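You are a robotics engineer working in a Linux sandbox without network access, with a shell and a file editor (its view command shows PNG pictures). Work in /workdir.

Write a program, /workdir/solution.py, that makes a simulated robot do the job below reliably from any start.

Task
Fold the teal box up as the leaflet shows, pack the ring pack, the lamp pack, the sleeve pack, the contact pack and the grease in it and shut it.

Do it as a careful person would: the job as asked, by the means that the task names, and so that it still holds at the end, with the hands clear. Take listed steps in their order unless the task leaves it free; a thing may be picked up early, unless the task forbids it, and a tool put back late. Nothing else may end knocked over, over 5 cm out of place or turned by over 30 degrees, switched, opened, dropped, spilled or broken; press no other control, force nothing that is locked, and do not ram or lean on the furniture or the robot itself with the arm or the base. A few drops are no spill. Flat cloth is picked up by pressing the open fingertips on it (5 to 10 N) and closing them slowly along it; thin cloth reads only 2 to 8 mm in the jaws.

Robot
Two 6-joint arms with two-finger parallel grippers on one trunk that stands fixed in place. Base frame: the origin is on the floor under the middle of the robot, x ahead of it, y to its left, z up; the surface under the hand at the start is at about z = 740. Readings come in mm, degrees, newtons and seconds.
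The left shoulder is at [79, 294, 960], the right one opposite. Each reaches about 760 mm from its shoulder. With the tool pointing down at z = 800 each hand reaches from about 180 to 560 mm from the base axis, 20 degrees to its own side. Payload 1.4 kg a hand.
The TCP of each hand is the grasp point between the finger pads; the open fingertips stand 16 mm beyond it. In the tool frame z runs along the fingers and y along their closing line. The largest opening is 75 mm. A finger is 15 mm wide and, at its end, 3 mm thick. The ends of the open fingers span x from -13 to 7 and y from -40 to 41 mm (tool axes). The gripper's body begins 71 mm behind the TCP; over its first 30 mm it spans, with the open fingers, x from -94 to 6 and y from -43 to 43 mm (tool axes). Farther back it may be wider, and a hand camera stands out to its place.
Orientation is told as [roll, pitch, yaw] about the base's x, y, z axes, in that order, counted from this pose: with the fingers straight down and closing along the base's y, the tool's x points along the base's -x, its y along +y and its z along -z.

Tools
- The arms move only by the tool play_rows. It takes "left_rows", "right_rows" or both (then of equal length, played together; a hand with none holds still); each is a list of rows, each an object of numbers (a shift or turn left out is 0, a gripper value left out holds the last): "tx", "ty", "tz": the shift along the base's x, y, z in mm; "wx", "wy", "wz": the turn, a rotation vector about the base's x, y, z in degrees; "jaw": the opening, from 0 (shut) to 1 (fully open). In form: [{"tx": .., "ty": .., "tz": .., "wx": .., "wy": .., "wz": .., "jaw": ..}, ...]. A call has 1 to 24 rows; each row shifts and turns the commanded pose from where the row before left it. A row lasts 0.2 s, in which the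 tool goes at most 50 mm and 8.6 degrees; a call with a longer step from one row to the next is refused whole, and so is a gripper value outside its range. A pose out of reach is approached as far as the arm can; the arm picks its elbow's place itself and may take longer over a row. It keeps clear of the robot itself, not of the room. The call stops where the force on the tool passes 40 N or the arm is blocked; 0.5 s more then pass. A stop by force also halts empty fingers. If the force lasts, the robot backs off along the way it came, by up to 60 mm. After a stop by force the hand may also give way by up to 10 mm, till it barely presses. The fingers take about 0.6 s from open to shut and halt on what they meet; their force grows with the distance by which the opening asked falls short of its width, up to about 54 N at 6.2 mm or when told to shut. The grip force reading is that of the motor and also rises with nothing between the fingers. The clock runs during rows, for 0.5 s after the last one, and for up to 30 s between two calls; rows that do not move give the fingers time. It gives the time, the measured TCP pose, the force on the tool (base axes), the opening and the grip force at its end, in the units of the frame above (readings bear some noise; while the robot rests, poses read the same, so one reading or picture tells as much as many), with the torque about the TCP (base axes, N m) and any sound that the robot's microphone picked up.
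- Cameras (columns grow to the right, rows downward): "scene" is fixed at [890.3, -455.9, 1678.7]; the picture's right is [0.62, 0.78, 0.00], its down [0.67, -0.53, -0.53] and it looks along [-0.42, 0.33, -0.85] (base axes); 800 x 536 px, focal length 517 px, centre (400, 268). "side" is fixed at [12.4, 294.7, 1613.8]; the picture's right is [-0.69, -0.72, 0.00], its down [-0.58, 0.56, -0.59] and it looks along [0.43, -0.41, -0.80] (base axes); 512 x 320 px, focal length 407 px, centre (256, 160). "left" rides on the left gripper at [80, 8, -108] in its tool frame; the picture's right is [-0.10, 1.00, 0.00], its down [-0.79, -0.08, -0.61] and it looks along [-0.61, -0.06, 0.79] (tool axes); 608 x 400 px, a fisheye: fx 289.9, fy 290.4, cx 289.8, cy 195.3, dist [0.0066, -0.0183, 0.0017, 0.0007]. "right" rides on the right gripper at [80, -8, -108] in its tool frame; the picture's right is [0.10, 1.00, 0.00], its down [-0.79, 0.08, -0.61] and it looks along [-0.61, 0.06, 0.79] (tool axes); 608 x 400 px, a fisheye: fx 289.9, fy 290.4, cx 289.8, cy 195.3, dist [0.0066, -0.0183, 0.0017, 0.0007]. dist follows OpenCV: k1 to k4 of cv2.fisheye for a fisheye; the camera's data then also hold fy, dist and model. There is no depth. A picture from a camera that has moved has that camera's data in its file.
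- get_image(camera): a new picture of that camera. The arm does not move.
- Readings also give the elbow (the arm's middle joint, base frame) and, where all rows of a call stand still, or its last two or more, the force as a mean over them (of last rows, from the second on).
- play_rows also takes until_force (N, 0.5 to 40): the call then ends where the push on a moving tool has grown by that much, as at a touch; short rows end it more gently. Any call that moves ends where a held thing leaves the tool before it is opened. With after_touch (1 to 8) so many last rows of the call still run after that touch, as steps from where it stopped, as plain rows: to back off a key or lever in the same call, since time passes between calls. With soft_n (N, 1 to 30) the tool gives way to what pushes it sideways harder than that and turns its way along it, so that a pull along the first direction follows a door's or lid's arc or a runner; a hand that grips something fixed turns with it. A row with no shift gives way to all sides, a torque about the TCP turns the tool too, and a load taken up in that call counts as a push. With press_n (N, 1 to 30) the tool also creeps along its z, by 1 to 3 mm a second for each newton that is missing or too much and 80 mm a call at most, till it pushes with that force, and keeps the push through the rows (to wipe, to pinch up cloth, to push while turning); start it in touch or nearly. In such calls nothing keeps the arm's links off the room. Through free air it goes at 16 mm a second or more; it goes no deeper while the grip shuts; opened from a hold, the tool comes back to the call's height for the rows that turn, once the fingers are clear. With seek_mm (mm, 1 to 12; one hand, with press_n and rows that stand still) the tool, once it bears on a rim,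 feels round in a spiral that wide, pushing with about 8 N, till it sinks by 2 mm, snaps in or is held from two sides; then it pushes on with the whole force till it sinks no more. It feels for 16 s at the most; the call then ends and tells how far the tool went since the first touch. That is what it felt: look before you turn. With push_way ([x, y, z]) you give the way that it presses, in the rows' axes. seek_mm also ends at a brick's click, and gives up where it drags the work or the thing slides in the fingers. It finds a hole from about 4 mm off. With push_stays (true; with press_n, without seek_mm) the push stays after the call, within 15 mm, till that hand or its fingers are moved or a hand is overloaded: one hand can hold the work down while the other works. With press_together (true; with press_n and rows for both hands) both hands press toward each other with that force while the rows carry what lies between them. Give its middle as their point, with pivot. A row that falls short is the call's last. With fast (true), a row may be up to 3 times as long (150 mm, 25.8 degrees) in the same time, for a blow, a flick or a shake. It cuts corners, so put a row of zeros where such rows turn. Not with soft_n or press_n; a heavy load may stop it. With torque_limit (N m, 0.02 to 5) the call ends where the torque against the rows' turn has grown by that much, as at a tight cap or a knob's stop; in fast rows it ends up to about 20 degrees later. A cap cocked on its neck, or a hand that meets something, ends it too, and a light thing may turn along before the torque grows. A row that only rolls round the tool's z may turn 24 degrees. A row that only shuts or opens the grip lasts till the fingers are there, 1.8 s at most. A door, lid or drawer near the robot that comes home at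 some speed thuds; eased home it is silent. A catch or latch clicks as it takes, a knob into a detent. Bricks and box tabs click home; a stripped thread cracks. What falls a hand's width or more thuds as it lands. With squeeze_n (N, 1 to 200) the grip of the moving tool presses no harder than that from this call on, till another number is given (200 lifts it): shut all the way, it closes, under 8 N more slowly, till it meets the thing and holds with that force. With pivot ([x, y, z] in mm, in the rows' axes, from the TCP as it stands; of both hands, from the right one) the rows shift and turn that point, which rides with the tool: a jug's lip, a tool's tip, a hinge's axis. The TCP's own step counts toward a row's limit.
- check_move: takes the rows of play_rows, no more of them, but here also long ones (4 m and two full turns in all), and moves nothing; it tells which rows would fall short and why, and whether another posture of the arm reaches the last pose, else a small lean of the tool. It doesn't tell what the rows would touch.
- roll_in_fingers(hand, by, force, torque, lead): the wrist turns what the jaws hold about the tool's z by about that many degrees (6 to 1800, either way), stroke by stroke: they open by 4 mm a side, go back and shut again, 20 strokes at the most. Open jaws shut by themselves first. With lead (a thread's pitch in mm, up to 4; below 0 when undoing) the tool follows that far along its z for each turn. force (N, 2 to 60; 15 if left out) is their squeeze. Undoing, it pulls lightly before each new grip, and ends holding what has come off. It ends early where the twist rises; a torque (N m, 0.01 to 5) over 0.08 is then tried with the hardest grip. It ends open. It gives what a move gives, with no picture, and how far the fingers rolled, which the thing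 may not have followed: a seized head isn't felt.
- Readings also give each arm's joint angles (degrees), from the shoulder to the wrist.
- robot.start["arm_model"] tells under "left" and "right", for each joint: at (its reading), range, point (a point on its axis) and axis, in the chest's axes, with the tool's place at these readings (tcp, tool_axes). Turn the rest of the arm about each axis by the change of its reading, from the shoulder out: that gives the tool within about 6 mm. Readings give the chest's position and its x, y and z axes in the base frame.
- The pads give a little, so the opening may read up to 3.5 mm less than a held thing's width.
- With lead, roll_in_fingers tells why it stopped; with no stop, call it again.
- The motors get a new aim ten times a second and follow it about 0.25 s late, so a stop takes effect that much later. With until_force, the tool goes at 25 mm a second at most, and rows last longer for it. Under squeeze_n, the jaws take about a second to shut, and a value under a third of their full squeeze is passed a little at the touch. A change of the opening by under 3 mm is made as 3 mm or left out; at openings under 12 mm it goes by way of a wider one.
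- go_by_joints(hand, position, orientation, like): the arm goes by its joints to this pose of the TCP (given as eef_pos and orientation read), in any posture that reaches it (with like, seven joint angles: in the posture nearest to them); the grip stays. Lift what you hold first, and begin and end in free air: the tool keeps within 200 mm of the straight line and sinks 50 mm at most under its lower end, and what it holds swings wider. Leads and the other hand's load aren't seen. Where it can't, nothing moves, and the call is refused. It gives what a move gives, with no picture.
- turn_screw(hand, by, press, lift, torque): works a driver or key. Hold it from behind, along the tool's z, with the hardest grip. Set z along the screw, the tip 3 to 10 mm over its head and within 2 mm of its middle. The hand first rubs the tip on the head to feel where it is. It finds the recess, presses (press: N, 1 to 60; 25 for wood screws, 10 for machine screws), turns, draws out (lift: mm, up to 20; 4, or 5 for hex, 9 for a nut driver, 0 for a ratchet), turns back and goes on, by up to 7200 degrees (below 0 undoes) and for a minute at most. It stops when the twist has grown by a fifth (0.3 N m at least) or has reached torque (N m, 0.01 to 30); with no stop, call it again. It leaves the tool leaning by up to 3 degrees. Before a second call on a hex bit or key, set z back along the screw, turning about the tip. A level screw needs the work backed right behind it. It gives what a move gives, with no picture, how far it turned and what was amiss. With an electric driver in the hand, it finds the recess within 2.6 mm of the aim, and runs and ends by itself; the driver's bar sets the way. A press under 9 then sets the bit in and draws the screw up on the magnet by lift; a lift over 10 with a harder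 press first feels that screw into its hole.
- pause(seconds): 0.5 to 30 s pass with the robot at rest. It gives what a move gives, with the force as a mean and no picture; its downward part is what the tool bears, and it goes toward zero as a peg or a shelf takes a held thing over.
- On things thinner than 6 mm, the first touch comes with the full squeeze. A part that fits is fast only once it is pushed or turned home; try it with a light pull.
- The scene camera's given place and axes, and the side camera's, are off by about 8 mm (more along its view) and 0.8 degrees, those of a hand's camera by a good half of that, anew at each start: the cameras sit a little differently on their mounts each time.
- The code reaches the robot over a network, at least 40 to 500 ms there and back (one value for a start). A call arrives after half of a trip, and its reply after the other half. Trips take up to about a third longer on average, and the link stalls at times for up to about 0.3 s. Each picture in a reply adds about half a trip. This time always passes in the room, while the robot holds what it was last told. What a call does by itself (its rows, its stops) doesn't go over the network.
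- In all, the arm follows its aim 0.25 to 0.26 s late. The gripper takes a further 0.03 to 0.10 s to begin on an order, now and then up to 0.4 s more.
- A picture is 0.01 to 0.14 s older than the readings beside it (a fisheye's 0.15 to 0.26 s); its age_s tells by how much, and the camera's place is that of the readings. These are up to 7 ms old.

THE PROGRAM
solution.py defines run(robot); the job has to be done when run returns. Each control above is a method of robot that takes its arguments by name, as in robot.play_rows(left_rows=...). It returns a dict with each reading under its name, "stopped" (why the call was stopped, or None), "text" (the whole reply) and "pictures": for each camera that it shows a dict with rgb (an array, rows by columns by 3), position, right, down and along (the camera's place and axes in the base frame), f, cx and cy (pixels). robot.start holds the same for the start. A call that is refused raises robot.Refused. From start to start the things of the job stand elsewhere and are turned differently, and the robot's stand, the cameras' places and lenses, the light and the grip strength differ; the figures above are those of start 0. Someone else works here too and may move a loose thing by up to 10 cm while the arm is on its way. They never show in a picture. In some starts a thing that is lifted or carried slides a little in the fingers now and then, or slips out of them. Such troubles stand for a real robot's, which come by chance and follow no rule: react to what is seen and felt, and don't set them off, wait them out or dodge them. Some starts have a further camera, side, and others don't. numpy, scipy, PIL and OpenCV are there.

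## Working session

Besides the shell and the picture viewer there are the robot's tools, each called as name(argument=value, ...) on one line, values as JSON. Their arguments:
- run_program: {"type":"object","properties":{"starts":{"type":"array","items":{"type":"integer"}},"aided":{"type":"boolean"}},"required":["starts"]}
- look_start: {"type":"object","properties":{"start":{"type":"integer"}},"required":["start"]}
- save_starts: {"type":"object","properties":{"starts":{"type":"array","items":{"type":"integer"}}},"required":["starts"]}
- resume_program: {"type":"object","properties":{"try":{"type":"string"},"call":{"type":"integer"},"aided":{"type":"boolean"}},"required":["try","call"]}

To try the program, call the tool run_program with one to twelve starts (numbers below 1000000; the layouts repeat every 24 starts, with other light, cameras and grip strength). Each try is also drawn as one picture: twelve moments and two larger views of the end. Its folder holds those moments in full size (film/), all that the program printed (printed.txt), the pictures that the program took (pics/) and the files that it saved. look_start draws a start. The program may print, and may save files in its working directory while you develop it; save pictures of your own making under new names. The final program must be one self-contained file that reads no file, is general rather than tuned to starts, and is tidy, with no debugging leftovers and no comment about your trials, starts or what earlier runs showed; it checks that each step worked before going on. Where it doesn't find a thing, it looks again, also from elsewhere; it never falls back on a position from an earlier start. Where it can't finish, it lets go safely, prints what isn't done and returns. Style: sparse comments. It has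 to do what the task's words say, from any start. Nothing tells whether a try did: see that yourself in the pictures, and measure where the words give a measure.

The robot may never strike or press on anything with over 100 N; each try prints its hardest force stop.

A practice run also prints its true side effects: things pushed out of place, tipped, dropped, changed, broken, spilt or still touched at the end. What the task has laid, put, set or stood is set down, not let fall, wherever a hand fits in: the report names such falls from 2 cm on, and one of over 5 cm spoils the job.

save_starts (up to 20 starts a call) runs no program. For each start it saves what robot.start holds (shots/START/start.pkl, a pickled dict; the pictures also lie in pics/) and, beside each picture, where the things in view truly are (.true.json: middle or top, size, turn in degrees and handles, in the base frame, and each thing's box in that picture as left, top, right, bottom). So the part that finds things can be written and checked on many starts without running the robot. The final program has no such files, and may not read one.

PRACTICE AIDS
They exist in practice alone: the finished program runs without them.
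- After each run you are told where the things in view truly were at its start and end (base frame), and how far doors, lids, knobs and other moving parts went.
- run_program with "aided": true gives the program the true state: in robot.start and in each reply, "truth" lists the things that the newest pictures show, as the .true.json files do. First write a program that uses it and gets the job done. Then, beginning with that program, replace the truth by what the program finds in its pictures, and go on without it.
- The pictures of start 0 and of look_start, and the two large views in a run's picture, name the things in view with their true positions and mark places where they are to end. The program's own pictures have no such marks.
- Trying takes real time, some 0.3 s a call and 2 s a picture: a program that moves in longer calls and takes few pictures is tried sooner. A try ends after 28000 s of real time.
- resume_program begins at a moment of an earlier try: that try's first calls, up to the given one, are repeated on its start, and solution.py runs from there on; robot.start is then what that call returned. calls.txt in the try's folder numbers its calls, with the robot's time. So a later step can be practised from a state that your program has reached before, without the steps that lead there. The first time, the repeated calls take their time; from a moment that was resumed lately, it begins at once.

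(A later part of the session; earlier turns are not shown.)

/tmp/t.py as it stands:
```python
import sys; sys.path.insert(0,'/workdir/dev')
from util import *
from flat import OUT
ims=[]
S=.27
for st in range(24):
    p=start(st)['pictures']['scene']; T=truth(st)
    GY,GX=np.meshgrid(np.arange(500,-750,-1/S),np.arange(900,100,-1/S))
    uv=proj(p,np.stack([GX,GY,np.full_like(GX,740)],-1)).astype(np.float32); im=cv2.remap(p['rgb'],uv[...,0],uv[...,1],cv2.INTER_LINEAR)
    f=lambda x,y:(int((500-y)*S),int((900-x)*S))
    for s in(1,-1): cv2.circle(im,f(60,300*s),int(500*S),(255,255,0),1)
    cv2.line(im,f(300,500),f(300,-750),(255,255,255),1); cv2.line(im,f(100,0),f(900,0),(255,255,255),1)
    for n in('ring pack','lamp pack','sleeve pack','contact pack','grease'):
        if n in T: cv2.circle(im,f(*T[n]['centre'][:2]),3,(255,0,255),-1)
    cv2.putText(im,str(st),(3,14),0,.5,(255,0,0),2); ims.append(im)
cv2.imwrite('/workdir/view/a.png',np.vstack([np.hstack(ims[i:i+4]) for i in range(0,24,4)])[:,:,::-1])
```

```bash
cd /workdir; cat dev/e1.py dev/e2.py
```

```text
PSI={1:11,-1:-4}

def ew(s,ramp,a,e,jaw=None,back=0,r=33,d=39):
    T=turn(X,-ramp); S=turn(Y,-s*a); E=turn(X,-e); O=vec(0,139,1.5)
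    R=T@S@E@turn(Z,-s*PSI[s])@np.array([-s*X,s*Z,Y]).T
    p=O+T@(vec(s*101.5,-222,0)+S@E@vec(s*r,-d,0))
    return Way(p-R[:,2]*back,R,jaw,at=TIP)
def ear(g,s,ramp=22):
    w=ew(s,0,0,28,30,48); g.fly(left=[Way(w.point+Z*30,w.R,30,at=TIP)])
    g.go(left=[ew(s,0,0,28,30,b) for b in(52,32)],step=12); g.trim('left')
    g.go(left=[ew(s,0,0,28,30,b) for b in(28,0)],step=10)
    g.go(left=[Way(jaw=0)]*4,squeeze_n=200); g.arms['left'].lag*=0
    g.go(left=[ew(s,ramp*k,0,28*(1-k)) for k in (.3,.6,1)]+[ew(s,ramp,a,0) for a in range(15,136,15)],step=30)
    g.go(left=[ew(s,ramp,a,0) for a in (145,152,158)]+[Way()]*15)
    g.go(left=[ew(s,ramp,a,0) for a in (140,115,84)]+[Way(jaw=22)]*3+[ew(s,ramp,84,0,22,35)])
    g.go(left=[Way(g.tip('left')+Z*50)])
def pusher(g,h,p):
    a,r=g.radial(h,p); return tool(a,np.clip((r-350)/6.5,16,42),a)
def sweep_ear(g,h,s,t,top=150,r=36,z=9):
    O=vec(s*101.5,t*83,z); W=[]
    for a in range(0,top+1,15):
        c,n=np.cos(np.radians(a)),np.sin(np.radians(a)); u=vec(-s*n,t*c,0); m=vec(s*c,t*n,0)
        W.append(Way(O+u*r+m*5,force=-m*1.5))
    p=O+vec(s*42,t*r,0); R=pusher(g,h,O)
    g.fly(**{h:[Way(p+Z*85,R,0,at=TIP)]})
    g.go(**{h:[Way(p+Z*10),Way(p)]+W+[Way()]*4},step=20)
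    q=O+vec(-s*52,-t*8,0)
    g.go(**{h:[Way(q),Way(q+vec(-s*22,0,0)),Way(q+vec(-s*22,0,80))]},step=25)
def cracks(g):
    g.S,g.N,g.push,g.rows=8,20,.1,10
    for s in (-1,1):
        g.true_frame(); print(g.plan_crease('right',[vec(s*124,-83,0)],270,-8,50)); g.crease('right',[vec(s*124,-83,0)],270,60.5,most=50)
def fric(g,roll=-6,H=15):
    e=vec(0,-198.5,0); R=astride(270,-90,roll,-6); at=finger(1,40)
    g.fly(left=[Way(e-Y*12+Z*80,R,40,at=at)])
    g.go(left=landing(e-Y*12)+[Way(e-Y*12,force=-Z*8),Way(e,force=-Z*8+Y*7)],step=12)
    g.go(left=[Way(e,force=-Z*8+Y*H)],right=[Way(force=-Z*24-Y*6)],step=12)
    P=[(0,0,H),(0,5,H),(0,10,H),(1,16,H),(2,22,H),(3,28,H),(7,38,13),(15,48,10),(25,58,8),(38,66,6),(52,72,5),(66,76,4),(76,78,4)]
    g.go(left=[Way(e+Y*y+Z*z,astride(270,-90,roll-y*.08,-6-y*.1),force=Y*f) for y,z,f in P],right=[Way(force=-Z*24-Y*6)]*6+[Way(force=-Z*24)])
    g.go(left=[Way(e+Y*40+Z*60),Way(e+Z*35),Way(e-Y*50+Z*35)])
    return g.now('front wall')>12

def vee(g,top=58):
    O=vec(0,139,0); R=lambda el:astride(270,-90,el-90,0)
    g.fly(left=[Way(vec(0,-235,35),R(30),0,at=TIP)])
    g.go(left=[Way(vec(0,-200,10)),Way(vec(0,-170,6)),Way(vec(0,-170,25)),Way(vec(0,-168,48)),Way(vec(0,-130,35))],step=15)
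    tip=lambda a:O+turn(X,-a)@vec(0,-262,0)
    g.go(left=[Way(tip(a),R(max(30,a-20))) for a in np.linspace(10,top,10)]+[Way()]*3)
    g.go(left=[Way(tip(a),R(max(30,a-20))) for a in np.linspace(top,10,7)]+[Way(tip(10)-Y*110+Z*30),Way(tip(10)-Y*110+Z*70)])
def slant(g,h,p,toward,tilt=40,ways=None):
    best=max((min(12,*(g.ease(h,Way(q,tool(a,t,a),at=TIP)) for q in p))-.15*abs(a-toward)-.2*abs(t-tilt),a,t) for a in range(toward-70,toward+71,10) for t in (tilt-8,tilt,tilt+6))
    print('slant',best); return tool(best[1],best[2],best[1])
def sweep_ear(g,h,s,t,top=150,r=40,z=16):
    O=vec(s*101.5,t*83,z); W=[]
    for a in range(0,top+1,15):
        c,n=np.cos(np.radians(a)),np.sin(np.radians(a)); u=vec(-s*n,t*c,0); m=vec(s*c,t*n,0)
        W.append(Way(O+u*r+m*5,force=-m*1.5))
    p=O+vec(s*42,t*r,0); q=O+vec(-s*56,-t*8,0); R=slant(g,h,[p,W[-1].point,q],180+t*90)
    g.fly(**{h:[Way(p+Z*75,R,0,at=TIP)]})
    g.go(**{h:[Way(p+Z*10),Way(p)]+W+[Way()]*4},step=20)
    g.go(**{h:[Way(q),Way(q+vec(-s*20,0,0)),Way(q+vec(-s*20,0,80))]},step=25)
def chain(F,H,r=35):
    u=lambda a:vec(0,-np.cos(np.radians(a)),np.sin(np.radians(a))); n=u(F+H+90)
    return vec(0,-86.8,1.5)+u(F)*52.9+u(F+min(H,90))*6.8+u(F+H)*r-n*1.5,n
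def roll_over(g,x=10):
    R=lambda roll,pitch=0:astride(270,-90,roll,pitch); A=lambda jaw:finger(-1,jaw); X0=X*x
    g.fly(left=[Way(vec(x,-240,45),R(-58),0,at=TIP)])
    g.go(left=[Way(vec(x,-205,17)),Way(vec(x,-168,12))],step=15)
    W=[]
    for F,H,roll,pitch,jaw,f in [(0,37,-58,0,0,1),(12,37,-55,0,0,2),(25,38,-50,0,0,2),(38,40,-45,-2,0,2),(50,42,-40,-5,0,2),(62,45,-34,-8,15,2),(75,48,-28,-11,35,2.5),(87,52,-22,-14,55,3),(90,62,-18,-16,62,3.5)]:
        p,n=chain(F,H); W.append(Way(p+X0,R(roll,pitch),jaw,n*f,A(jaw)))
    g.go(left=W,step=15); W=[]
    for H,roll in [(75,-15),(90,-12),(105,-10),(120,-8),(135,-6)]:
        p,n=chain(90,H,38); jaw=p[1]+92; W.append(Way(p+X0,R(roll,-22),jaw,n*4,A(jaw)))
    g.go(left=W+[Way(force=n*4)]*2,step=12); W=[]
    for H in (150,165):
        p,n=chain(90,H,40); jaw=p[1]+91; W.append(Way(p+X0,R(-4,-22),jaw,-Z*2,A(jaw)))
    g.go(left=W+[Way()]*2,step=8)
    g.go(left=[Way(vec(x,-83,14),jaw=0,at=TIP)]*5,squeeze_n=200)
    g.go(left=[Way(jaw=50)]*5)
def hold_base(g,press=24):
    p=vec(0,62,3); g.hold('right',p,tool(200,24,235),press)
def prise(g,x=25):
    p=vec(102,15,28); R=astride(0,90,0,-8); O=vec(-60,330,0); T=rotvec(unit(vec(-1,-.3,0))*4.5)
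    g.fly(right=[Way(p+vec(12,0,70),R,45,at=TIP)]); g.go(right=[Way(p)],step=20)
    g.go(right=[Way(jaw=0)]*4,squeeze_n=200)
    g.go(right=[Way(O+T@(p-O),T@R)],step=8)
    L=lambda roll:astride(270,-90,roll,0)
    g.fly(left=[Way(vec(x,-240,45),L(-58),0,at=TIP)])
    g.go(left=[Way(vec(x,-215,12)),Way(vec(x,-180,10))],step=15)
    g.go(right=[Way(p,R),Way(force=-Z*10)],left=[Way(vec(x,-178,20))],step=8)
    W=[]
    for F,roll in [(20,-56),(30,-52),(40,-48),(50,-44),(58,-40)]:
        q,n=chain(F,8,30); W.append(Way(q+X*x,L(roll),0,n*1.5))
    g.go(left=W,step=15)
    g.go(left=[Way(chain(20,0,40)[0]+X*x,L(-52)),Way(vec(x,-240,45))],right=[Way(),Way(jaw=35),Way(),Way(),Way(p+vec(10,0,70))],step=25)
def roll_over(g,x=10):
    R=lambda roll,pitch=0:astride(270,-90,roll,pitch); A=lambda jaw:finger(-1,jaw); X0=X*x
    g.fly(left=[Way(vec(x,-230,35),R(-55),0,at=TIP)])
    g.go(left=[Way(vec(x,-205,20)),Way(vec(x,-170,18))],step=15)
    W=[]
    for F,H,roll,pitch,jaw,f in [(25,5,-55,0,0,1.5),(38,8,-50,0,0,1.5),(50,10,-45,-2,0,1.5),(62,12,-40,-5,0,1.5),(75,14,-34,-8,0,1.5),(87,18,-28,-11,15,2),(90,32,-24,-14,30,3),(90,46,-21,-15,45,3.5),(90,60,-18,-16,58,3.5)]:
        p,n=chain(F,H); W.append(Way(p+X0,R(roll,pitch),jaw,n*f,A(jaw)))
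    g.go(left=W,step=15); W=[]
    for H,roll in [(75,-15),(90,-12),(105,-10),(120,-8),(135,-6)]:
        p,n=chain(90,H,38); jaw=p[1]+92; W.append(Way(p+X0,R(roll,-22),jaw,n*4,A(jaw)))
    g.go(left=W[:2]); g.go(left=W[2:]+[Way(force=n*4)]*2,step=12); W=[]
    for H in (150,165):
        p,n=chain(90,H,40); jaw=p[1]+91; W.append(Way(p+X0,R(-4,-22),jaw,-Z*2,A(jaw)))
    g.go(left=W+[Way()]*2,step=8)
    g.go(left=[Way(vec(x,-83,16),jaw=0,at=TIP)]*5,squeeze_n=200)
    g.go(left=[Way(jaw=50)]*5)
def ear(g,s,ramp=22,top=170):
    bend=lambda a:-np.interp(a,(128,150,160,170,180),(0,12,19,26,30))
    w=ew(s,0,0,28,30,48); g.fly(left=[Way(w.point+Z*30,w.R,30,at=TIP)])
    g.go(left=[ew(s,0,0,28,30,b) for b in(52,32)],step=12); g.trim('left')
    g.go(left=[ew(s,0,0,28,30,b) for b in(28,0)],step=10)
    g.go(left=[Way(jaw=0)]*4,squeeze_n=200); g.arms['left'].lag*=0
    if g.read['left_opening']<1.2 and not g.quiet: raise Trouble('missed')
    g.go(left=[ew(s,ramp*k,0,28*(1-k)) for k in (.3,.6,1)]+[ew(s,ramp,a,0) for a in range(15,121,15)],step=30)
    g.go(left=[ew(s,ramp,a,bend(a)) for a in np.linspace(130,top,7)]+[Way()]*15)
    g.go(left=[ew(s,ramp,a,bend(a)) for a in (155,140,128,92)]+[Way(jaw=22)]*3+[ew(s,ramp,92,0,22,35)])
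    g.go(left=[Way(g.tip('left')+Z*50)])
def cracks(g):
    g.S,g.N,g.push,g.rows=8,20,.1,10
    for s in (-1,1):
        for k in range(3):
            g.true_frame(); g.crease('right',[vec(s*124,-83,0)],270,60.5,most=50)
            if g.now(SIDES[s][:-4]+'front ear')>12: break
def roll2(g,x=10):
    R=lambda roll,pitch=0:astride(270,-90,roll,pitch); A=lambda jaw:finger(-1,jaw); X0=X*x
    W=[]
    for F,H,roll,pitch,jaw,f in [(40,25,-45,-2,0,0),(52,32,-40,-5,0,0),(62,42,-33,-8,10,1),(71,52,-26,-12,35,1.5),(78,62,-20,-15,58,2),(83,75,-15,-20,58,2.5),(86,90,-12,-22,50,3)]:
        p,n=chain(F,H,38); W.append(Way(p+X0,R(roll,pitch),jaw,n*f,A(jaw)))
    g.go(left=[Way(chain(70,30)[0]+X0,R(-25,-12),20,at=A(20))]+W[:1],step=20)
    g.go(left=W[1:5],step=15); g.go(left=W[5:],step=15); W=[]
    for H,roll in [(105,-10),(120,-8),(135,-6)]:
        p,n=chain(88,H,38); jaw=p[1]+92; W.append(Way(p+X0,R(roll,-22),jaw,n*4,A(jaw)))
    g.go(left=W+[Way(force=n*4)]*2,step=12); W=[]
    for H in (150,165):
        p,n=chain(90,H,40); jaw=p[1]+91; W.append(Way(p+X0,R(-4,-22),jaw,-Z*2,A(jaw)))
    g.go(left=W+[Way()]*2,step=8)
    g.go(left=[Way(vec(x,-83,16),jaw=0,at=TIP)]*5,squeeze_n=200)
    g.go(left=[Way(jaw=50)]*5)
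def side_grip(sig,y=35,r=28,pitch=-20):
    S=turn(Y,90-sig); return Way(vec(101.5,y,1.5)+S@Z*r,S@astride(0,-90,0,pitch),at=TIP)
def front(g,x=22,press=16):
    w=side_grip(76); O=vec(-60,330,0); T=rotvec(unit(vec(-1,-.3,0))*4.5)
    g.fly(right=[Way(w.point-w.R[:,2]*70,w.R,45,at=TIP)]); g.go(right=[w],step=20)
    g.go(right=[Way(jaw=0)]*4,squeeze_n=200)
    g.go(right=[Way(O+T@(w.point-O),T@w.R)],step=8)
    R=lambda roll,pitch=0:astride(270,-90,roll,pitch); A=lambda jaw:finger(-1,jaw); X0=X*x
    g.fly(left=[Way(vec(x,-240,45),R(-58),0,at=TIP)])
    g.go(left=[Way(vec(x,-215,12)),Way(vec(x,-180,10))],step=15)
    g.go(right=[w,Way(force=-Z*press)],left=[Way(vec(x,-178,20))],step=8)
    g.true_frame()
    def ways(rows,r=33):
        return [Way(chain(F,H,r)[0]+X0,R(roll,pitch),jaw,chain(F,H)[1]*f,A(jaw)) for F,H,roll,pitch,jaw,f in rows]
    g.go(left=ways([(20,8,-56,0,0,1.5),(30,8,-52,0,0,1.5),(40,8,-48,0,0,1.5),(50,10,-44,-2,0,1.5),(62,12,-40,-5,0,1.5),(74,14,-34,-8,0,1.5)]),step=15)
    u=side_grip(92); u.force=-Z*press; g.go(right=[u,Way(force=u.force)],step=8)
    g.go(left=ways([(87,18,-28,-11,15,2),(90,32,-24,-14,30,3),(90,46,-21,-15,45,3.5),(90,60,-18,-16,58,3.5)],36),step=15); W=[]
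    for H,roll in [(75,-15),(90,-12),(105,-10),(120,-8),(135,-6)]:
        p,n=chain(90,H,38); jaw=p[1]+92; W.append(Way(p+X0,R(roll,-24),jaw,n*4,A(jaw)))
    g.go(left=W[:2]); g.go(left=W[2:]+[Way(force=n*4)]*2,step=12); W=[]
    for H in (150,165):
        p,n=chain(90,H,40); jaw=p[1]+91; W.append(Way(p+X0,R(-5,-24),jaw,-Z*2,A(jaw)))
    g.go(left=W+[Way()]*2,step=8)
    g.go(left=[Way(vec(x,-83,16),jaw=0,at=TIP)]*5,squeeze_n=200)
    g.go(left=[Way(jaw=50)]*5)
```

```bash
cd /workdir; cat dev/e3.py dev/e4.py; cat dev/t.py dev/pl.py dev/ev.py
```

```text
def attitude(roll,nose):
    T=turn(Y,roll)@turn(X,nose); O=vec(103*np.sign(roll),-88,0); return T,O-T@O
def put(att,w):
    T,t=attitude(*att); return Way(t+T@w.point,T@w.R,w.jaw,w.force,w.at)
FL={'near':(vec(97.1,240,1.5),0),'far':(vec(-97.1,240,1.5),180),'flap':(vec(0,303,1.5),90)}
def face(name,a,body,jaw=None,back=0,r=22,pitch=0,sag=0):
    O,out=FL[name]; u=heading(out)*np.cos(np.radians(a))+Z*np.sin(np.radians(a))
    return Way(O+u*(r+back)-Z*sag,astride(out,body,a-90,pitch),jaw,at=TIP)
def grip_front(x=-30,pitch=-15): return Way(vec(x,-83.3,26),astride(270,-90,0,pitch),at=TIP)
def take_front(g,w):
    g.fly(left=[Way(w.point-w.R[:,2]*75,w.R,44,at=TIP)]); g.go(left=[w],step=20); g.go(left=[Way(jaw=0)]*5,squeeze_n=200)
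def slide(g,w,goal,yaw):
    d,a=g.offset(goal,yaw)
    g.go(left=[Way(turn(Z,a*k)@w.point+d*k,turn(Z,a*k)@w.R) for k in np.linspace(0,1,6)[1:]]+[Way(),Way(jaw=40),Way(),Way()],step=25)
    if g.quiet: g.put(*goal,yaw)
    g.true_frame()
def bend(g,grip,name,att,first,last,body,end=None,sag=10):
    end=end or att; mix=lambda k:tuple(np.array(att)*(1-k)+np.array(end)*k)
    O,out=FL[name]; w=put(att,face(name,0,body,sag=sag,r=30)); R=put(att,face(name,first,body)).R
    g.go(left=[put((att[0]*k,att[1]*k),grip) for k in (.25,.5,.75,1)],step=20)
    g.fly(right=[Way(w.point-R[:,2]*70,R,64,at=TIP)])
    g.go(right=[Way(w.point-R[:,2]*30),Way(w.point)],step=20)
    g.go(right=[Way(jaw=0)]*2+[put(att,face(name,first,body,sag=sag))]*4,squeeze_n=200)
    ks=np.linspace(0,1,int((last-first)/7)+1)[1:]
    g.go(right=[put(mix(k),face(name,first+(last-first)*k,body,sag=sag*(1-k))) for k in ks],left=[put(mix(k),grip) for k in ks])
    rest=.56*last; ks=np.linspace(0,1,int((last-rest)/7)+2)[1:]
    g.go(right=[put(end,face(name,last+(rest-last)*k,body)) for k in ks]+[Way(jaw=30)]*3+[put(end,face(name,rest,body,30,60))])
    g.go(left=[put((end[0]*k,end[1]*k),grip) for k in (.6,.3,0)],step=20)
def lay(g,name,R,start=60,r=30,press=9):
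    O,out=FL[name]; e=heading(out); W=[]
    for a in list(range(start,166,15))+[174]:
        c,s=np.cos(np.radians(a)),np.sin(np.radians(a)); u=e*c+Z*s; n=Z*c-e*s
        W.append(Way(O+u*r-n*(1.5+3.5*s),force=n*np.interp(a,(start,110,174),(1,3.5,5))))
    p=O+e*50+Z*20
    g.fly(right=[Way(p+Z*60,R,0,at=TIP)])
    g.go(right=[Way(p)]+W,step=15)
    g.go(right=[Way(force=-Z*press)]*20)
    g.go(right=[Way(),Way(O+Z*33-e*15),Way(O+Z*45+e*20),Way(O+Z*90+e*20)],step=20)
def carry(g,w,goal,yaw):
    d,a=g.offset(goal,yaw); n=int(np.linalg.norm(d)/25+abs(a)/5)+2
    g.go(left=[Way(turn(Z,a*k)@w.point+d*k+Z*3,turn(Z,a*k)@w.R) for k in np.linspace(0,1,n)[1:]],step=25)
    g.origin=vec(*goal,TABLE); g.axes=turn(Z,yaw); g.go(left=[w])
def bend(g,grip,name,att,end,pitch,first=38,last=130,body=90,sag=8):
    mix=lambda k:tuple(np.array(att)*(1-k)+np.array(end)*k); F=lambda a,**k:face(name,a,body,pitch=pitch,**k)
    w=put(att,F(0,sag=sag,r=30)); R=put(att,F(first)).R
    g.go(left=[put((att[0]*k,att[1]*k),grip) for k in (.25,.5,.75,1)],step=20)
    g.fly(right=[Way(w.point-R[:,2]*60,R,64,at=TIP)])
    g.go(right=[Way(w.point-R[:,2]*30),Way(w.point)],step=20)
    g.go(right=[Way(jaw=0)]*2+[put(att,F(first,sag=sag))]*4,squeeze_n=200)
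    ks=np.linspace(0,1,int((last-first)/7)+1)[1:]
    g.go(right=[put(mix(k),F(first+(last-first)*k,sag=sag*(1-k))) for k in ks],left=[put(mix(k),grip) for k in ks])
    rest=.56*last; ks=np.linspace(0,1,int((last-rest)/7)+2)[1:]
    g.go(right=[put(end,F(last+(rest-last)*k)) for k in ks]+[Way(jaw=30)]*3+[put(end,F(rest,jaw=30,back=45))])
    g.go(right=[Way(g.tip('right')+Z*40)])
    g.go(left=[put((end[0]*k,end[1]*k),grip) for k in (.6,.3,0)],step=20)
def lay(g,name,start=60,r=30,press=9,dwell=20):
    O,out=FL[name]; O=O-Y*10*(name!='flap'); e=heading(out); W=[]
    for a in list(range(start,166,15))+[174]:
        c,s=np.cos(np.radians(a)),np.sin(np.radians(a)); u=e*c+Z*s; n=Z*c-e*s
        W.append(Way(O+u*r-n*(1.5+3.5*s),force=n*np.interp(a,(start,110,174),(0,3.5,5))))
    p=O+e*45+Z*24
    _,*best=max((min(12,*(g.ease('right',Way(q,astride(out,b,ro,pi),at=TIP)) for q in (p,p+Z*60,W[-1].point)))-.1*abs(ro+10)-.1*abs(pi),b,ro,pi) for b in (90,-90) for ro in range(-30,31,10) for pi in range(-30,31,10))
    print('lay',_,best); R=astride(out,*best)
    g.fly(right=[Way(p+Z*60,R,0,at=TIP)])
    g.go(right=[Way(p)]+W,step=15)
    g.go(right=[Way(force=-Z*press)]*dwell)
    g.go(right=[Way(),Way(O+Z*33-e*15),Way(O+Z*45+e*20),Way(O+Z*90+e*20)],step=20)
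def shove(g,h,p,way,force,extra=0,tol=3,most=30):
    for k in range(4):
        g.go(**{h:[Way(p+way*extra,force=force)]},step=12)
        short=(p-g.tip(h))@way
        if short<tol: break
        extra=min(extra+short*1.1,most)
    return extra
def lay(g,name,press=9,dwell=20):
    O,out=FL[name]; O=O-Y*5*(name!='flap'); e=heading(out)
    p=O+e*45+Z*30
    _,*best=max((min(12,*(g.ease('right',Way(q,astride(out,b,ro,pi),at=TIP)) for q in (p,p+Z*60,O-e*50)))-.1*abs(ro+10)-.1*abs(pi),b,ro,pi) for b in (90,-90) for ro in range(-30,31,10) for pi in range(-30,31,10))
    print('lay',_,best); R=astride(out,*best)
    g.fly(right=[Way(p+Z*55,R,0,at=TIP)])
    g.go(right=[Way(p),Way(O+e*15+Z*30)],step=15)
    x=shove(g,'right',O-e*15+Z*30,-e,-e*2.5-Z*1)
    x=shove(g,'right',O-e*28+Z*21,-e,-e*3-Z*3,x)
    g.go(right=[Way(O-e*(29+x*k)+Z*z,force=-e*f-Z*5) for z,k,f in ((15,.8,2.2),(10,.6,1.4),(6,.4,.7))],step=6)
    g.go(right=[Way(force=-Z*press)]*dwell)
    g.go(right=[Way(O+Z*25-e*20),Way(O+Z*38+e*10),Way(O+Z*50+e*35),Way(O+Z*85+e*35)],step=20)
def lidway(B,L,s,x,roll,pitch=0,off=7,force=None):
    u=lambda a:vec(0,np.cos(np.radians(a)),np.sin(np.radians(a))); n=u(B+L-90)
    return Way(vec(x,86.4,1.5)+52.8*u(B)+s*u(B+L)+n*off,astride(0,90,roll,0)@turn(Y,pitch),force=force,at=TIP)
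def raise_back(g):
    w=grip_front(25,-12); take_front(g,w)
    g.go(left=[put((0,k),w) for k in (3,6,10)],step=15)
    R=astride(0,90,-55,0)
    g.fly(right=[Way(vec(150,225,70),R,0,at=TIP)])
    g.go(right=[Way(vec(130,225,25)),Way(vec(60,225,15))],step=20)
    g.go(left=[w],right=[Way(vec(60,220,35))],step=10)
    g.go(right=[lidway(B,L,85,60,-55) for B,L in ((25,3),(40,5),(55,8),(70,12),(82,16))],step=20)
    g.go(right=[lidway(90,25,85,60,-55,force=-Y*1.5),Way(force=-Y*1.5)],step=20)
    g.go(right=[lidway(B,L,85,60,-55,off=20) for B,L in ((75,10),(55,5),(40,0))],step=20)
def shut(g):
    R=astride(270,-90,-40,-15)
    g.go(left=[Way(jaw=40)]*3+[Way(g.tip('left')+Z*70)])
    g.fly(left=[Way(vec(10,-125,70),R,0,at=TIP)]); g.go(left=[Way(vec(10,-105,35)),Way(vec(10,-92,30))],step=15)
    g.go(right=[lidway(B,L,s,x,ro) for B,L,s,x,ro in ((50,5,100,60,-55),(65,10,105,60,-55),(78,18,110,60,-55),(85,30,115,50,-48),(87,42,120,40,-40))],step=20)
    g.go(right=[lidway(B,L,s,x,ro,off=4) for B,L,s,x,ro in ((88,54,120,30,-32),(88,66,120,20,-25))],step=15)
    g.go(right=[lidway(88,78,120,20,-25,off=3)],step=10)
    g.go(right=[lidway(90,86,120,20,-25,off=2)],step=10)
    g.go(right=[lidway(90,90,120,20,-25,off=1.5,force=-Z*6)],step=10)
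    g.go(right=[lidway(90,90,120,20,-25,off=1.5,force=-Z*12-Y*4)],left=[Way(force=Y*4)],step=10)
    g.go(right=[Way(force=-Z*20-Y*4)]*4,step=10)
    g.go(right=[Way(),Way(g.tip('right')+Z*100)],left=[Way(),Way(g.tip('left')-Y*40)],step=15)
    g.call('pause',seconds=3)
def back_ear(g,s,first=0,r=38,z=16):
    O=vec(s*101.5,83,z); W=[]
    for a in list(range(first,166,15))+[174]:
        c,n=np.cos(np.radians(a)),np.sin(np.radians(a)); u=vec(-s*n,c,0); m=vec(s*c,n,0)
        W.append(Way(O+u*r+m*5,force=-m*np.interp(a,(130,174),(1.5,3))))
    p=W[0].point+turn(Z,s*first)@vec(s*22,0,0); R=slant(g,'right',[p,W[-1].point],270,32)
    g.fly(right=[Way(p+Z*75,R,0,at=TIP)])
    g.go(right=[Way(p+Z*10),Way(p)]+W+[Way(force=W[-1].force)]*4,step=20)
    q=O+vec(-s*40,-38,0)
    g.go(right=[Way(q),Way(q+vec(-s*35,5,0)),Way(q+vec(-s*35,5,80))],step=25)
def lidframe(B,L):
    return vec(0,86.4,1.5)+turn(X,B)@Y*52.8,turn(X,B+L)
def wing_grip(s,B,L,phi,jaw=None,back=0):
    O,T=lidframe(B,L); S=turn(Y,-s*10); R=T@S@turn(X,-phi)@tool(270)
    return Way(O+T@(vec(s*97.1,72,0)+S@Z*24)-R[:,2]*back,R,jaw,at=TIP)
def raise_back(g,s=-1,p0=40,p1=62):
    g.fly(right=[wing_grip(s,0,0,p0,40,65)]); g.go(right=[wing_grip(s,0,0,p0)],step=20)
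    g.go(right=[Way(jaw=0)]*6,squeeze_n=20)
    W=lambda B,L,**k:wing_grip(s,B,L,np.interp(B+L,(20,105),(p0,p1)),**k)
    g.go(right=[W(B,B/7) for B in range(7,92,7)]+[Way()]*8,step=20)
    g.go(right=[W(B,B/7) for B in range(84,48,-7)]+[Way(jaw=30)]*3+[W(49,7,back=65)],squeeze_n=200)
def lidway(B,L,tilt,s=125,x=0,off=5,force=None):
    O,T=lidframe(B,L); return Way(O+T@vec(x,s,-off),astride(90,90,-tilt,0),force=force,at=TIP)
def shut(g):
    R=astride(270,-90,-40,-10)
    g.fly(left=[Way(vec(10,-125,80),R,0,at=TIP)]); g.go(left=[Way(vec(10,-105,35)),Way(vec(10,-93,30))],step=15)
    w=lidway(45,5,50,off=22); g.fly(right=[Way(w.point+vec(0,50,70),w.R,0,at=TIP)])
    g.go(right=[w]+[lidway(*a) for a in ((55,8,48),(65,12,45),(78,18,42),(85,30,38),(87,42,34))],step=20)
    g.go(right=[lidway(*a,off=3) for a in ((88,54,30),(88,66,26))],step=15)
    g.go(right=[lidway(88,78,24,off=3)],step=10)
    g.go(right=[lidway(90,86,22,off=2)],step=10)
    g.go(right=[lidway(90,90,22,off=1.5,force=-Z*6)],step=10)
    g.go(right=[lidway(90,90,22,off=1.5,force=-Z*12-Y*4)],left=[Way(force=Y*4)],step=10)
    g.go(right=[Way(force=-Z*20-Y*4)]*4,step=10)
    g.go(right=[Way(),Way(g.tip('right')+Z*100)],left=[Way(),Way(g.tip('left')-Y*40)],step=15)
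    g.call('pause',seconds=3)
def lidway(B,L,tilt,s=120,x=20,off=5,force=None):
    O,T=lidframe(B,L); return Way(O+T@vec(x,s,-off),astride(30,90,-tilt,0),force=force,at=TIP)
def raise_back(g,w):
    g.go(left=[put((0,k),w) for k in (4,8,12)],step=15)
    R=astride(30,90,-52,0); p=vec(62,220,14); u=heading(210)
    g.fly(right=[Way(p-u*65+Z*120,R,0,at=TIP)])
    g.go(right=[Way(p-u*65+Z*12),Way(p)],step=20)
    g.go(left=[put((0,k),w) for k in (8,4,0)],right=[Way(p+Z*25)],step=10)
    g.go(right=[lidway(B,B/7,52,75,55) for B in (25,40,55,70,82)],step=20)
    g.go(right=[lidway(90,20,52,75,55,force=-Y*1.5),Way(force=-Y*1.5)],step=20)
    g.go(right=[lidway(B,L,52,100,55,off=22) for B,L in ((75,10),(55,5),(42,0))]+[Way(vec(90,270,150))],step=20)
def shut(g):
    R=astride(270,-90,-40,-10)
    g.fly(left=[Way(vec(10,-125,80),R,0,at=TIP)]); g.go(left=[Way(vec(10,-105,35)),Way(vec(10,-93,30))],step=15)
    w=lidway(42,3,48,x=50,off=18); g.fly(right=[Way(w.point+vec(70,50,40),w.R,0,at=TIP)])
    g.go(right=[w]+[lidway(B,L,t,x=x) for B,L,t,x in ((55,8,48,50),(65,12,45,45),(78,18,42,40),(85,30,38,30),(87,42,34,20))],step=20)
    g.go(right=[lidway(*a,off=3) for a in ((88,54,30),(88,66,26))],step=15)
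    g.go(right=[lidway(88,78,24,off=3)],step=10)
    g.go(right=[lidway(90,86,22,off=2)],step=10)
    g.go(right=[lidway(90,90,22,off=1.5,force=-Z*6)],step=10)
    g.go(right=[lidway(90,90,22,off=1.5,force=-Z*12-Y*4)],left=[Way(force=Y*4)],step=10)
    g.go(right=[Way(force=-Z*20-Y*4)]*4,step=10)
    g.go(right=[Way(),Way(g.tip('right')+Z*100)],left=[Way(),Way(g.tip('left')-Y*40)],step=15)
    g.call('pause',seconds=3)
def shut(g,w):
    R=astride(30,90,-52,0); p=vec(62,230,25); u=heading(210)
    g.fly(right=[Way(p-u*65+Z*120,R,0,at=TIP)])
    g.go(right=[Way(p-u*65+Z*5),Way(p)],step=20)
    g.go(right=[lidway(B,B/7,52,100,55) for B in (28,42,56,70,82)]+[lidway(88,24,46,110,45)],step=20)
    R=astride(270,-90,-40,-10)
    g.go(left=[Way(jaw=40)]*3+[Way(w.point+Z*50),Way(w.point+vec(0,-60,50),jaw=0),Way(vec(10,-105,35),R),Way(vec(10,-93,30))],step=30); g.true_frame()
    g.go(right=[lidway(*a,off=3) for a in ((88,42,36),(88,54,30),(88,66,26))],step=15)
    g.go(right=[lidway(88,78,24,off=3)],step=10)
    g.go(right=[lidway(90,86,22,off=2)],step=10)
    g.go(right=[lidway(90,90,22,off=1.5,force=-Z*6)],step=10)
    g.go(right=[lidway(90,90,22,off=1.5,force=-Z*12-Y*4)],left=[Way(force=Y*4)],step=10)
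    g.go(right=[Way(force=-Z*20-Y*4)]*4,step=10)
    g.go(right=[Way(),Way(g.tip('right')+Z*100)],left=[Way(),Way(g.tip('left')-Y*40)],step=15)
    g.call('pause',seconds=3)
ITEMS={'ring pack':(66,48,20),'lamp pack':(66,40,22),'sleeve pack':(60,36,20),'contact pack':(64,32,18),'grease':(49,49,21)}
SLOTS={'ring pack':(-59,-20,0),'lamp pack':(4,-28,0),'sleeve pack':(62,40,0),'contact pack':(62,-34,0),'grease':(2,42,0)}
def grasp(p,out,pitch,up=0,jaw=None):
    R=astride(out,90,0,pitch); return Way(p+Z*up-R[:,2]*min(up,25)*0,R,jaw,at=TIP)
def clear_of_walls(w):
    edges=[w.R@vec(x,0,-1) for x in (0,-.6)]
    P=[w.point+w.R[:,0]*s*8+e*(58-w.point[2])/e[2] for e,s in zip(edges,(1,-1))]
    C=[w.point+w.R@vec(x,0,-106) for x in range(60,103,7)]
    return all(abs(p[0])<92 and -73<p[1]<72 for p in P) and all(c[2]>60 or c[1]<-98 for c in C)
def pack(g,name):
    t=g.T[name]; p=g.local(vec(*t['centre']))*[1,1,0]+Z*7; yaw=t['yaw']-bearing(g.axes[:,0]); width=ITEMS[name][1]
    x,y,o=SLOTS[name]; q=vec(x,y,10); best=(-99,); rnd=name=='grease'
    for h in HANDS:
        for pitch in range(-14,36,7):
            def opt(p,outs,ok=lambda w:True):
                return max([(min(10,*(g.ease(h,grasp(p,a,pitch,up)) for up in (0,85))),a) for a in outs if ok(grasp(p,a,pitch))]+[(-99,0)])
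            a=opt(p,range(0,360,30) if rnd else (yaw+90,yaw-90)); b=opt(q,(o,o+180),clear_of_walls)
            best=max(best,(min(a[0],b[0])-.05*abs(pitch),h,pitch,a[1],b[1]))
    print(name,best); _,h,pitch,a,b=best
    g.fly(**{h:[grasp(p,a,pitch,85,width+20)]})
    g.go(**{h:[grasp(p,a,pitch,30)]},step=25); g.trim(h)
    g.go(**{h:[grasp(p,a,pitch,15),grasp(p,a,pitch)]},step=12)
    g.go(**{h:[Way(jaw=0)]*6},squeeze_n=12); q[2]=g.tip(h)[2]+1; g.arms[h].lag*=0
    g.go(**{h:[grasp(p,a,pitch,80)]},step=20)
    g.fly(**{h:[grasp(q,b,pitch,80)]})
    g.go(**{h:[grasp(q,b,pitch,35)]},step=20); g.trim(h)
    g.go(**{h:[grasp(q,b,pitch,15),grasp(q,b,pitch,0),Way()]},step=10)
    g.go(**{h:[Way(jaw=width+9)]*3+[grasp(q,b,pitch,30),grasp(q,b,pitch,90)]},step=20); g.arms[h].lag*=0
    if h=='right': g.park(h)
    t=g.T[name]; print(name,g.local(vec(*t['centre'])),wrap(t['yaw']-bearing(g.axes[:,0])),t['tilt'])
def lidway(B,L,tilt,s=120,x=20,off=5,force=None):
    O,T=lidframe(B,L); return Way(O+T@vec(x,s,-off),astride(15,90,-tilt,0),force=force,at=TIP)
def shut(g):
    R=astride(270,-90,-45,0)
    g.fly(left=[Way(vec(-10,-125,80),R,0,at=TIP)]); g.go(left=[Way(vec(-10,-105,35)),Way(vec(-10,-93,30))],step=15)
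    R=astride(15,90,-52,0); p=vec(62,230,25); u=heading(195)
    g.fly(right=[Way(p-u*65+Z*120,R,0,at=TIP)])
    g.go(right=[Way(p-u*65+Z*5),Way(p)],step=20)
    g.go(right=[lidway(B,B/7,52,100,55) for B in (28,42,56,70,82)]+[lidway(88,24,46,110,45)],step=20)
    g.go(right=[lidway(*a,off=3) for a in ((88,42,38),(88,54,34),(88,66,30))],step=15)
    g.go(right=[lidway(88,78,28,off=3)],step=10)
    g.go(right=[lidway(90,86,26,off=2)],step=10)
    g.go(right=[lidway(90,90,26,off=1.5,force=-Z*6)],step=10)
    g.go(right=[lidway(90,90,26,off=1.5,force=-Z*12-Y*4)],left=[Way(force=Y*4)],step=10)
    g.go(right=[Way(force=-Z*20-Y*4)]*4,step=10)
    g.go(right=[Way(),Way(g.tip('right')+Z*100)],left=[Way(),Way(g.tip('left')-Y*40)],step=15)
    g.call('pause',seconds=3)
import build,geom,time,re
exec(build.source('af')); [exec(open(f).read(),globals()) for f in re.findall(r'dev/(e\d+.py)',open('../solution.py').readline())]; np.set_printoptions(precision=1,suppress=True)
G=geom.checked(Folder,False); G.now=lambda s,n:90; G.quiet=True; geom.ALL=True; G.save=lambda s:0; G.cached_cal=lambda s:0; G.no=80
def restore(g,*a):
    [setattr(g.arms[h],'errors',x) for h,x in __import__('pickle').load(open('cache/cal80.pkl','rb')).items()]; g.park('left','right'); g.put(438,-202,190); p=vec(0,200,3); g.hold('right',p,g.lean('right',p),24); g.ang=dict(R=80,L=80)
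G.restore=restore; G.cached_cal=lambda g:g.put(445,-202,190); bring=lambda *a:0
exec(open('../solution.py').read().split('\n',1)[1].replace('G(robot)','G()').replace('finally: g.save()','finally: print(g.worst)')); run(0)
import build,geom,pickle,itertools,sys,warnings,re; warnings.simplefilter('ignore')
src=build.source('af').replace("room = min((510 - span)","self.why = ((510 - span)").replace("        return vec(self.sign * bearing(out)","        room = min(self.why)\n        return vec(self.sign * bearing(out)")
exec(src); [exec(open(f).read(),globals()) for f in ('e1.py','e2.py','e3.py')]; np.set_printoptions(precision=0,suppress=True,linewidth=200)
from scipy.spatial import cKDTree
G=geom.checked(Folder,False); g=G()
for h,x in pickle.load(open('cache/cal80.pkl','rb')).items(): g.arms[h].errors=x
WHY='span j4 j5 j6 j3 cam plate wrist J4 wall'.split()
def why(h,w):
    a=g.arms[h]; e=g.ease(h,w); a.ik(*a.fk(a.command(g.world(w.point),g.axes@w.R,w.at,None if w.force is None else g.axes@w.force))); return f"{e:.0f}{WHY[int(np.argmin(a.why))]}"
def cloud(h,w,jaw=10):
    a=g.arms[h]; R=g.axes@w.R; return geom.hand(a,a.ik(g.world(w.point)-R@w.at,R)[0],jaw)
def gap(l,r): return cKDTree(cloud('left',l)).query(cloud('right',r),distance_upper_bound=150)[0].min()
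import sys,glob,re
for f in sorted(glob.glob(f'/workdir/runs/{sys.argv[1]}_*/out.txt')):
    print('==',f.split('/')[-2]); o=[]
    for l in open(f):
        l=l.rstrip()
        if l.startswith('#'):
            a=l.split(); t=l.split('|')[-1].split()
            ch=' '.join(x for x in t[1:] if '=' in x and abs(int(x.split('=')[1]))>7)
            if a[1]!='go' and a[1]!='pic': o.append(f'\n{a[0]}{a[1]}@{t[0]}')
            if "['" in l or 'N ' in l or 'block' in l: o.append(l[:150])
            if ch: o.append(f'{a[0]}:{ch}')
        elif not l.startswith('slant'): o.append(l)
    print(' '.join(o))
```

```bash
cd /workdir; ls runs/057_start80 runs/057_start80/film; cut -c1-260 runs/057_start80/out.txt | tail -45
```

```text
runs/057_start80:
calls.txt
film
film.png
log.pkl
out.txt
printed.txt
solution.py
states.pkl

runs/057_start80/film:
00_452s.png
01_477s.png
02_477s.png
03_502s.png
04_502s.png
05_529s.png
06_529s.png
07_560s.png
08_560s.png
09_591s.png
10_591s.png
11_604s.png
#205 pack t=511 l[-109 -291 89] e[-1 1 -3] F[-3 3 -2] o56/0 | 433,-61,206 
#206 go t=512 l[-110 -291 39] e[-2 1 2] F[1 0 1] o56/0 | 433,-61,206 
#207 go t=514 l[-108 -292 6] e[0 0 -1] F[0 0 1] o56/0 | 433,-61,206 
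#208 go t=517 l[-108 -293 5] e[0 -1 -2] F[0 0 1] o35/13 | 433,-61,206 
#209 go t=519 l[-108 -291 83] e[0 0 -4] F[1 -1 -3] o35/13 | 433,-61,206 
#210 pack t=523 l[61 40 86] e[-1 0 0] F[-1 -1 0] o35/13 | 433,-61,206 
#211 go t=524 l[60 39 45] e[-2 -1 3] F[2 -9 1] o35/14 | 433,-61,206 
#212 go t=526 l[61 40 6] e[-1 0 0] F[-1 0 2] o35/13 | 433,-61,206 
#213 go t=529 l[61 39 86] e[-1 -1 -11] F[1 -1 -2] o45/0 | 432,-61,206 
sleeve pack [58.9 36.2 13. ] -91.0 0
contact pack (9.65, 'left', 7, np.float64(398.0), 0)
#214 pack t=532 l[-202 -319 88] e[-2 0 -4] F[-5 2 0] o52/0 | 432,-61,206 
#215 go t=534 l[-201 -318 38] e[-2 1 1] F[0 0 1] o52/0 | 432,-61,206 
#216 go t=535 l[-200 -319 18] e[0 0 11] F[1 -1 5] o52/0 | 432,-61,206 
#217 go t=540 l[-209 -326 18] e[-9 -7 11] F[0 0 5] o0/13 | 432,-61,206 
#218 go t=542 l[-202 -322 83] e[-2 -3 -4] F[0 -1 -2] o0/13 | 432,-61,206 
#219 pack t=545 l[63 -32 100] e[1 2 1] F[3 -11 -1] o0/13 | 432,-61,206 
#220 go t=546 l[64 -32 57] e[2 2 2] F[1 -4 0] o0/14 | 432,-61,206 
#221 go t=548 l[60 -34 19] e[-2 0 0] F[0 0 1] o0/14 | 432,-61,206 
#222 go t=551 l[61 -37 101] e[-1 -3 -9] F[-1 1 -1] o42/0 | 432,-61,206 
contact pack [-193.8 -314.3    9. ] -52.0 0
grease (np.float64(-3.5727324209245124), 'left', 21, 330, 0)
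#223 pack t=554 l[-18 -311 92] e[-3 0 0] F[-4 3 0] o69/0 | 432,-61,206 
#224 go t=555 l[-17 -311 40] e[-2 0 3] F[1 1 2] o69/0 | 432,-61,206 
#225 go t=557 l[-14 -312 6] e[1 -1 -1] F[2 -1 2] o69/0 | 432,-61,206 
#226 go t=560 l[-14 -312 6] e[1 -1 -1] F[-2 0 1] o48/13 | 432,-61,206 
#227 go t=562 l[-14 -312 85] e[1 -1 -2] F[-1 0 -2] o48/14 | 432,-61,206 
#228 pack t=565 l[4 36 81] e[2 -6 -6] F[0 -3 1] o48/14 | 432,-61,206 
#229 go t=566 l[0 46 53] e[-2 4 12] F[-1 5 0] o48/13 | 432,-61,206 
#230 go t=568 l[3 36 5] e[1 -6 -2] F[-1 0 4] o48/13 | 432,-61,206 
#231 go t=571 l[4 31 74] e[2 -11 -23] F[1 -3 0] o58/0 | 432,-61,206 
grease [-0.2 34.9 14. ] 94.0 0
#232 shut t=574 l[-5 -129 74] e[5 -4 -6] F[-1 3 -4] o16/0 | 410,-23,213 
#233 go t=576 l[-12 -90 37] e[-2 3 7] F[1 -2 2] o0/32 | 410,-23,213 B=30 I=99
#234 shut t=579 r[124 246 147] e[-1 -1 2] F[-2 6 0] o0/43 | 410,-23,213 
#235 go t=582 r[61 230 29] e[-1 0 4] F[3 -3 2] o0/42 | 410,-23,213 
#236 go t=586 r[47 53 156] e[2 1 -3] F[-1 1 -2] o0/42 | 408,54,210 B=64 Lid=5
#237 go t=588 r[21 -15 111] e[1 3 2] F[1 0 3] o0/42 | 419,130,208 B=55 Lid=4 RBe=87
#238 go t=590 r[21 -26 88] e[1 2 2] F[2 1 1] o0/42 | 421,133,209 B=44 Lid=3 RBe=86
#239 go t=591 r[20 -33 68] e[0 0 3] F[2 1 1] o0/42 | 421,133,209 B=32 Lid=1
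#240 go t=593 r[49 -26 35] e[29 8 -21] F[3 1 0] o0/42 | 421,133,209 
#241 go t=595 l[-16 -79 44] e[-6 14 14] F[0 -1 0] o0/33 r[82 -36 18] e[62 -2 -38] F[-1 1 1] o0/42 | 420,126,212 B=31 RBe=83
#242 go t=597 r[103 -29 6] e[83 4 -50] F[1 0 0] o0/42 | 420,126,212 
#243 go t=600 l[-18 -118 43] e[-1 1 -2] F[-1 0 -1] o0/32 r[102 -29 108] e[-1 0 2] F[-4 0 -1] o0/42 | 420,126,212 
#244 shut t=604 | 420,126,212 
```

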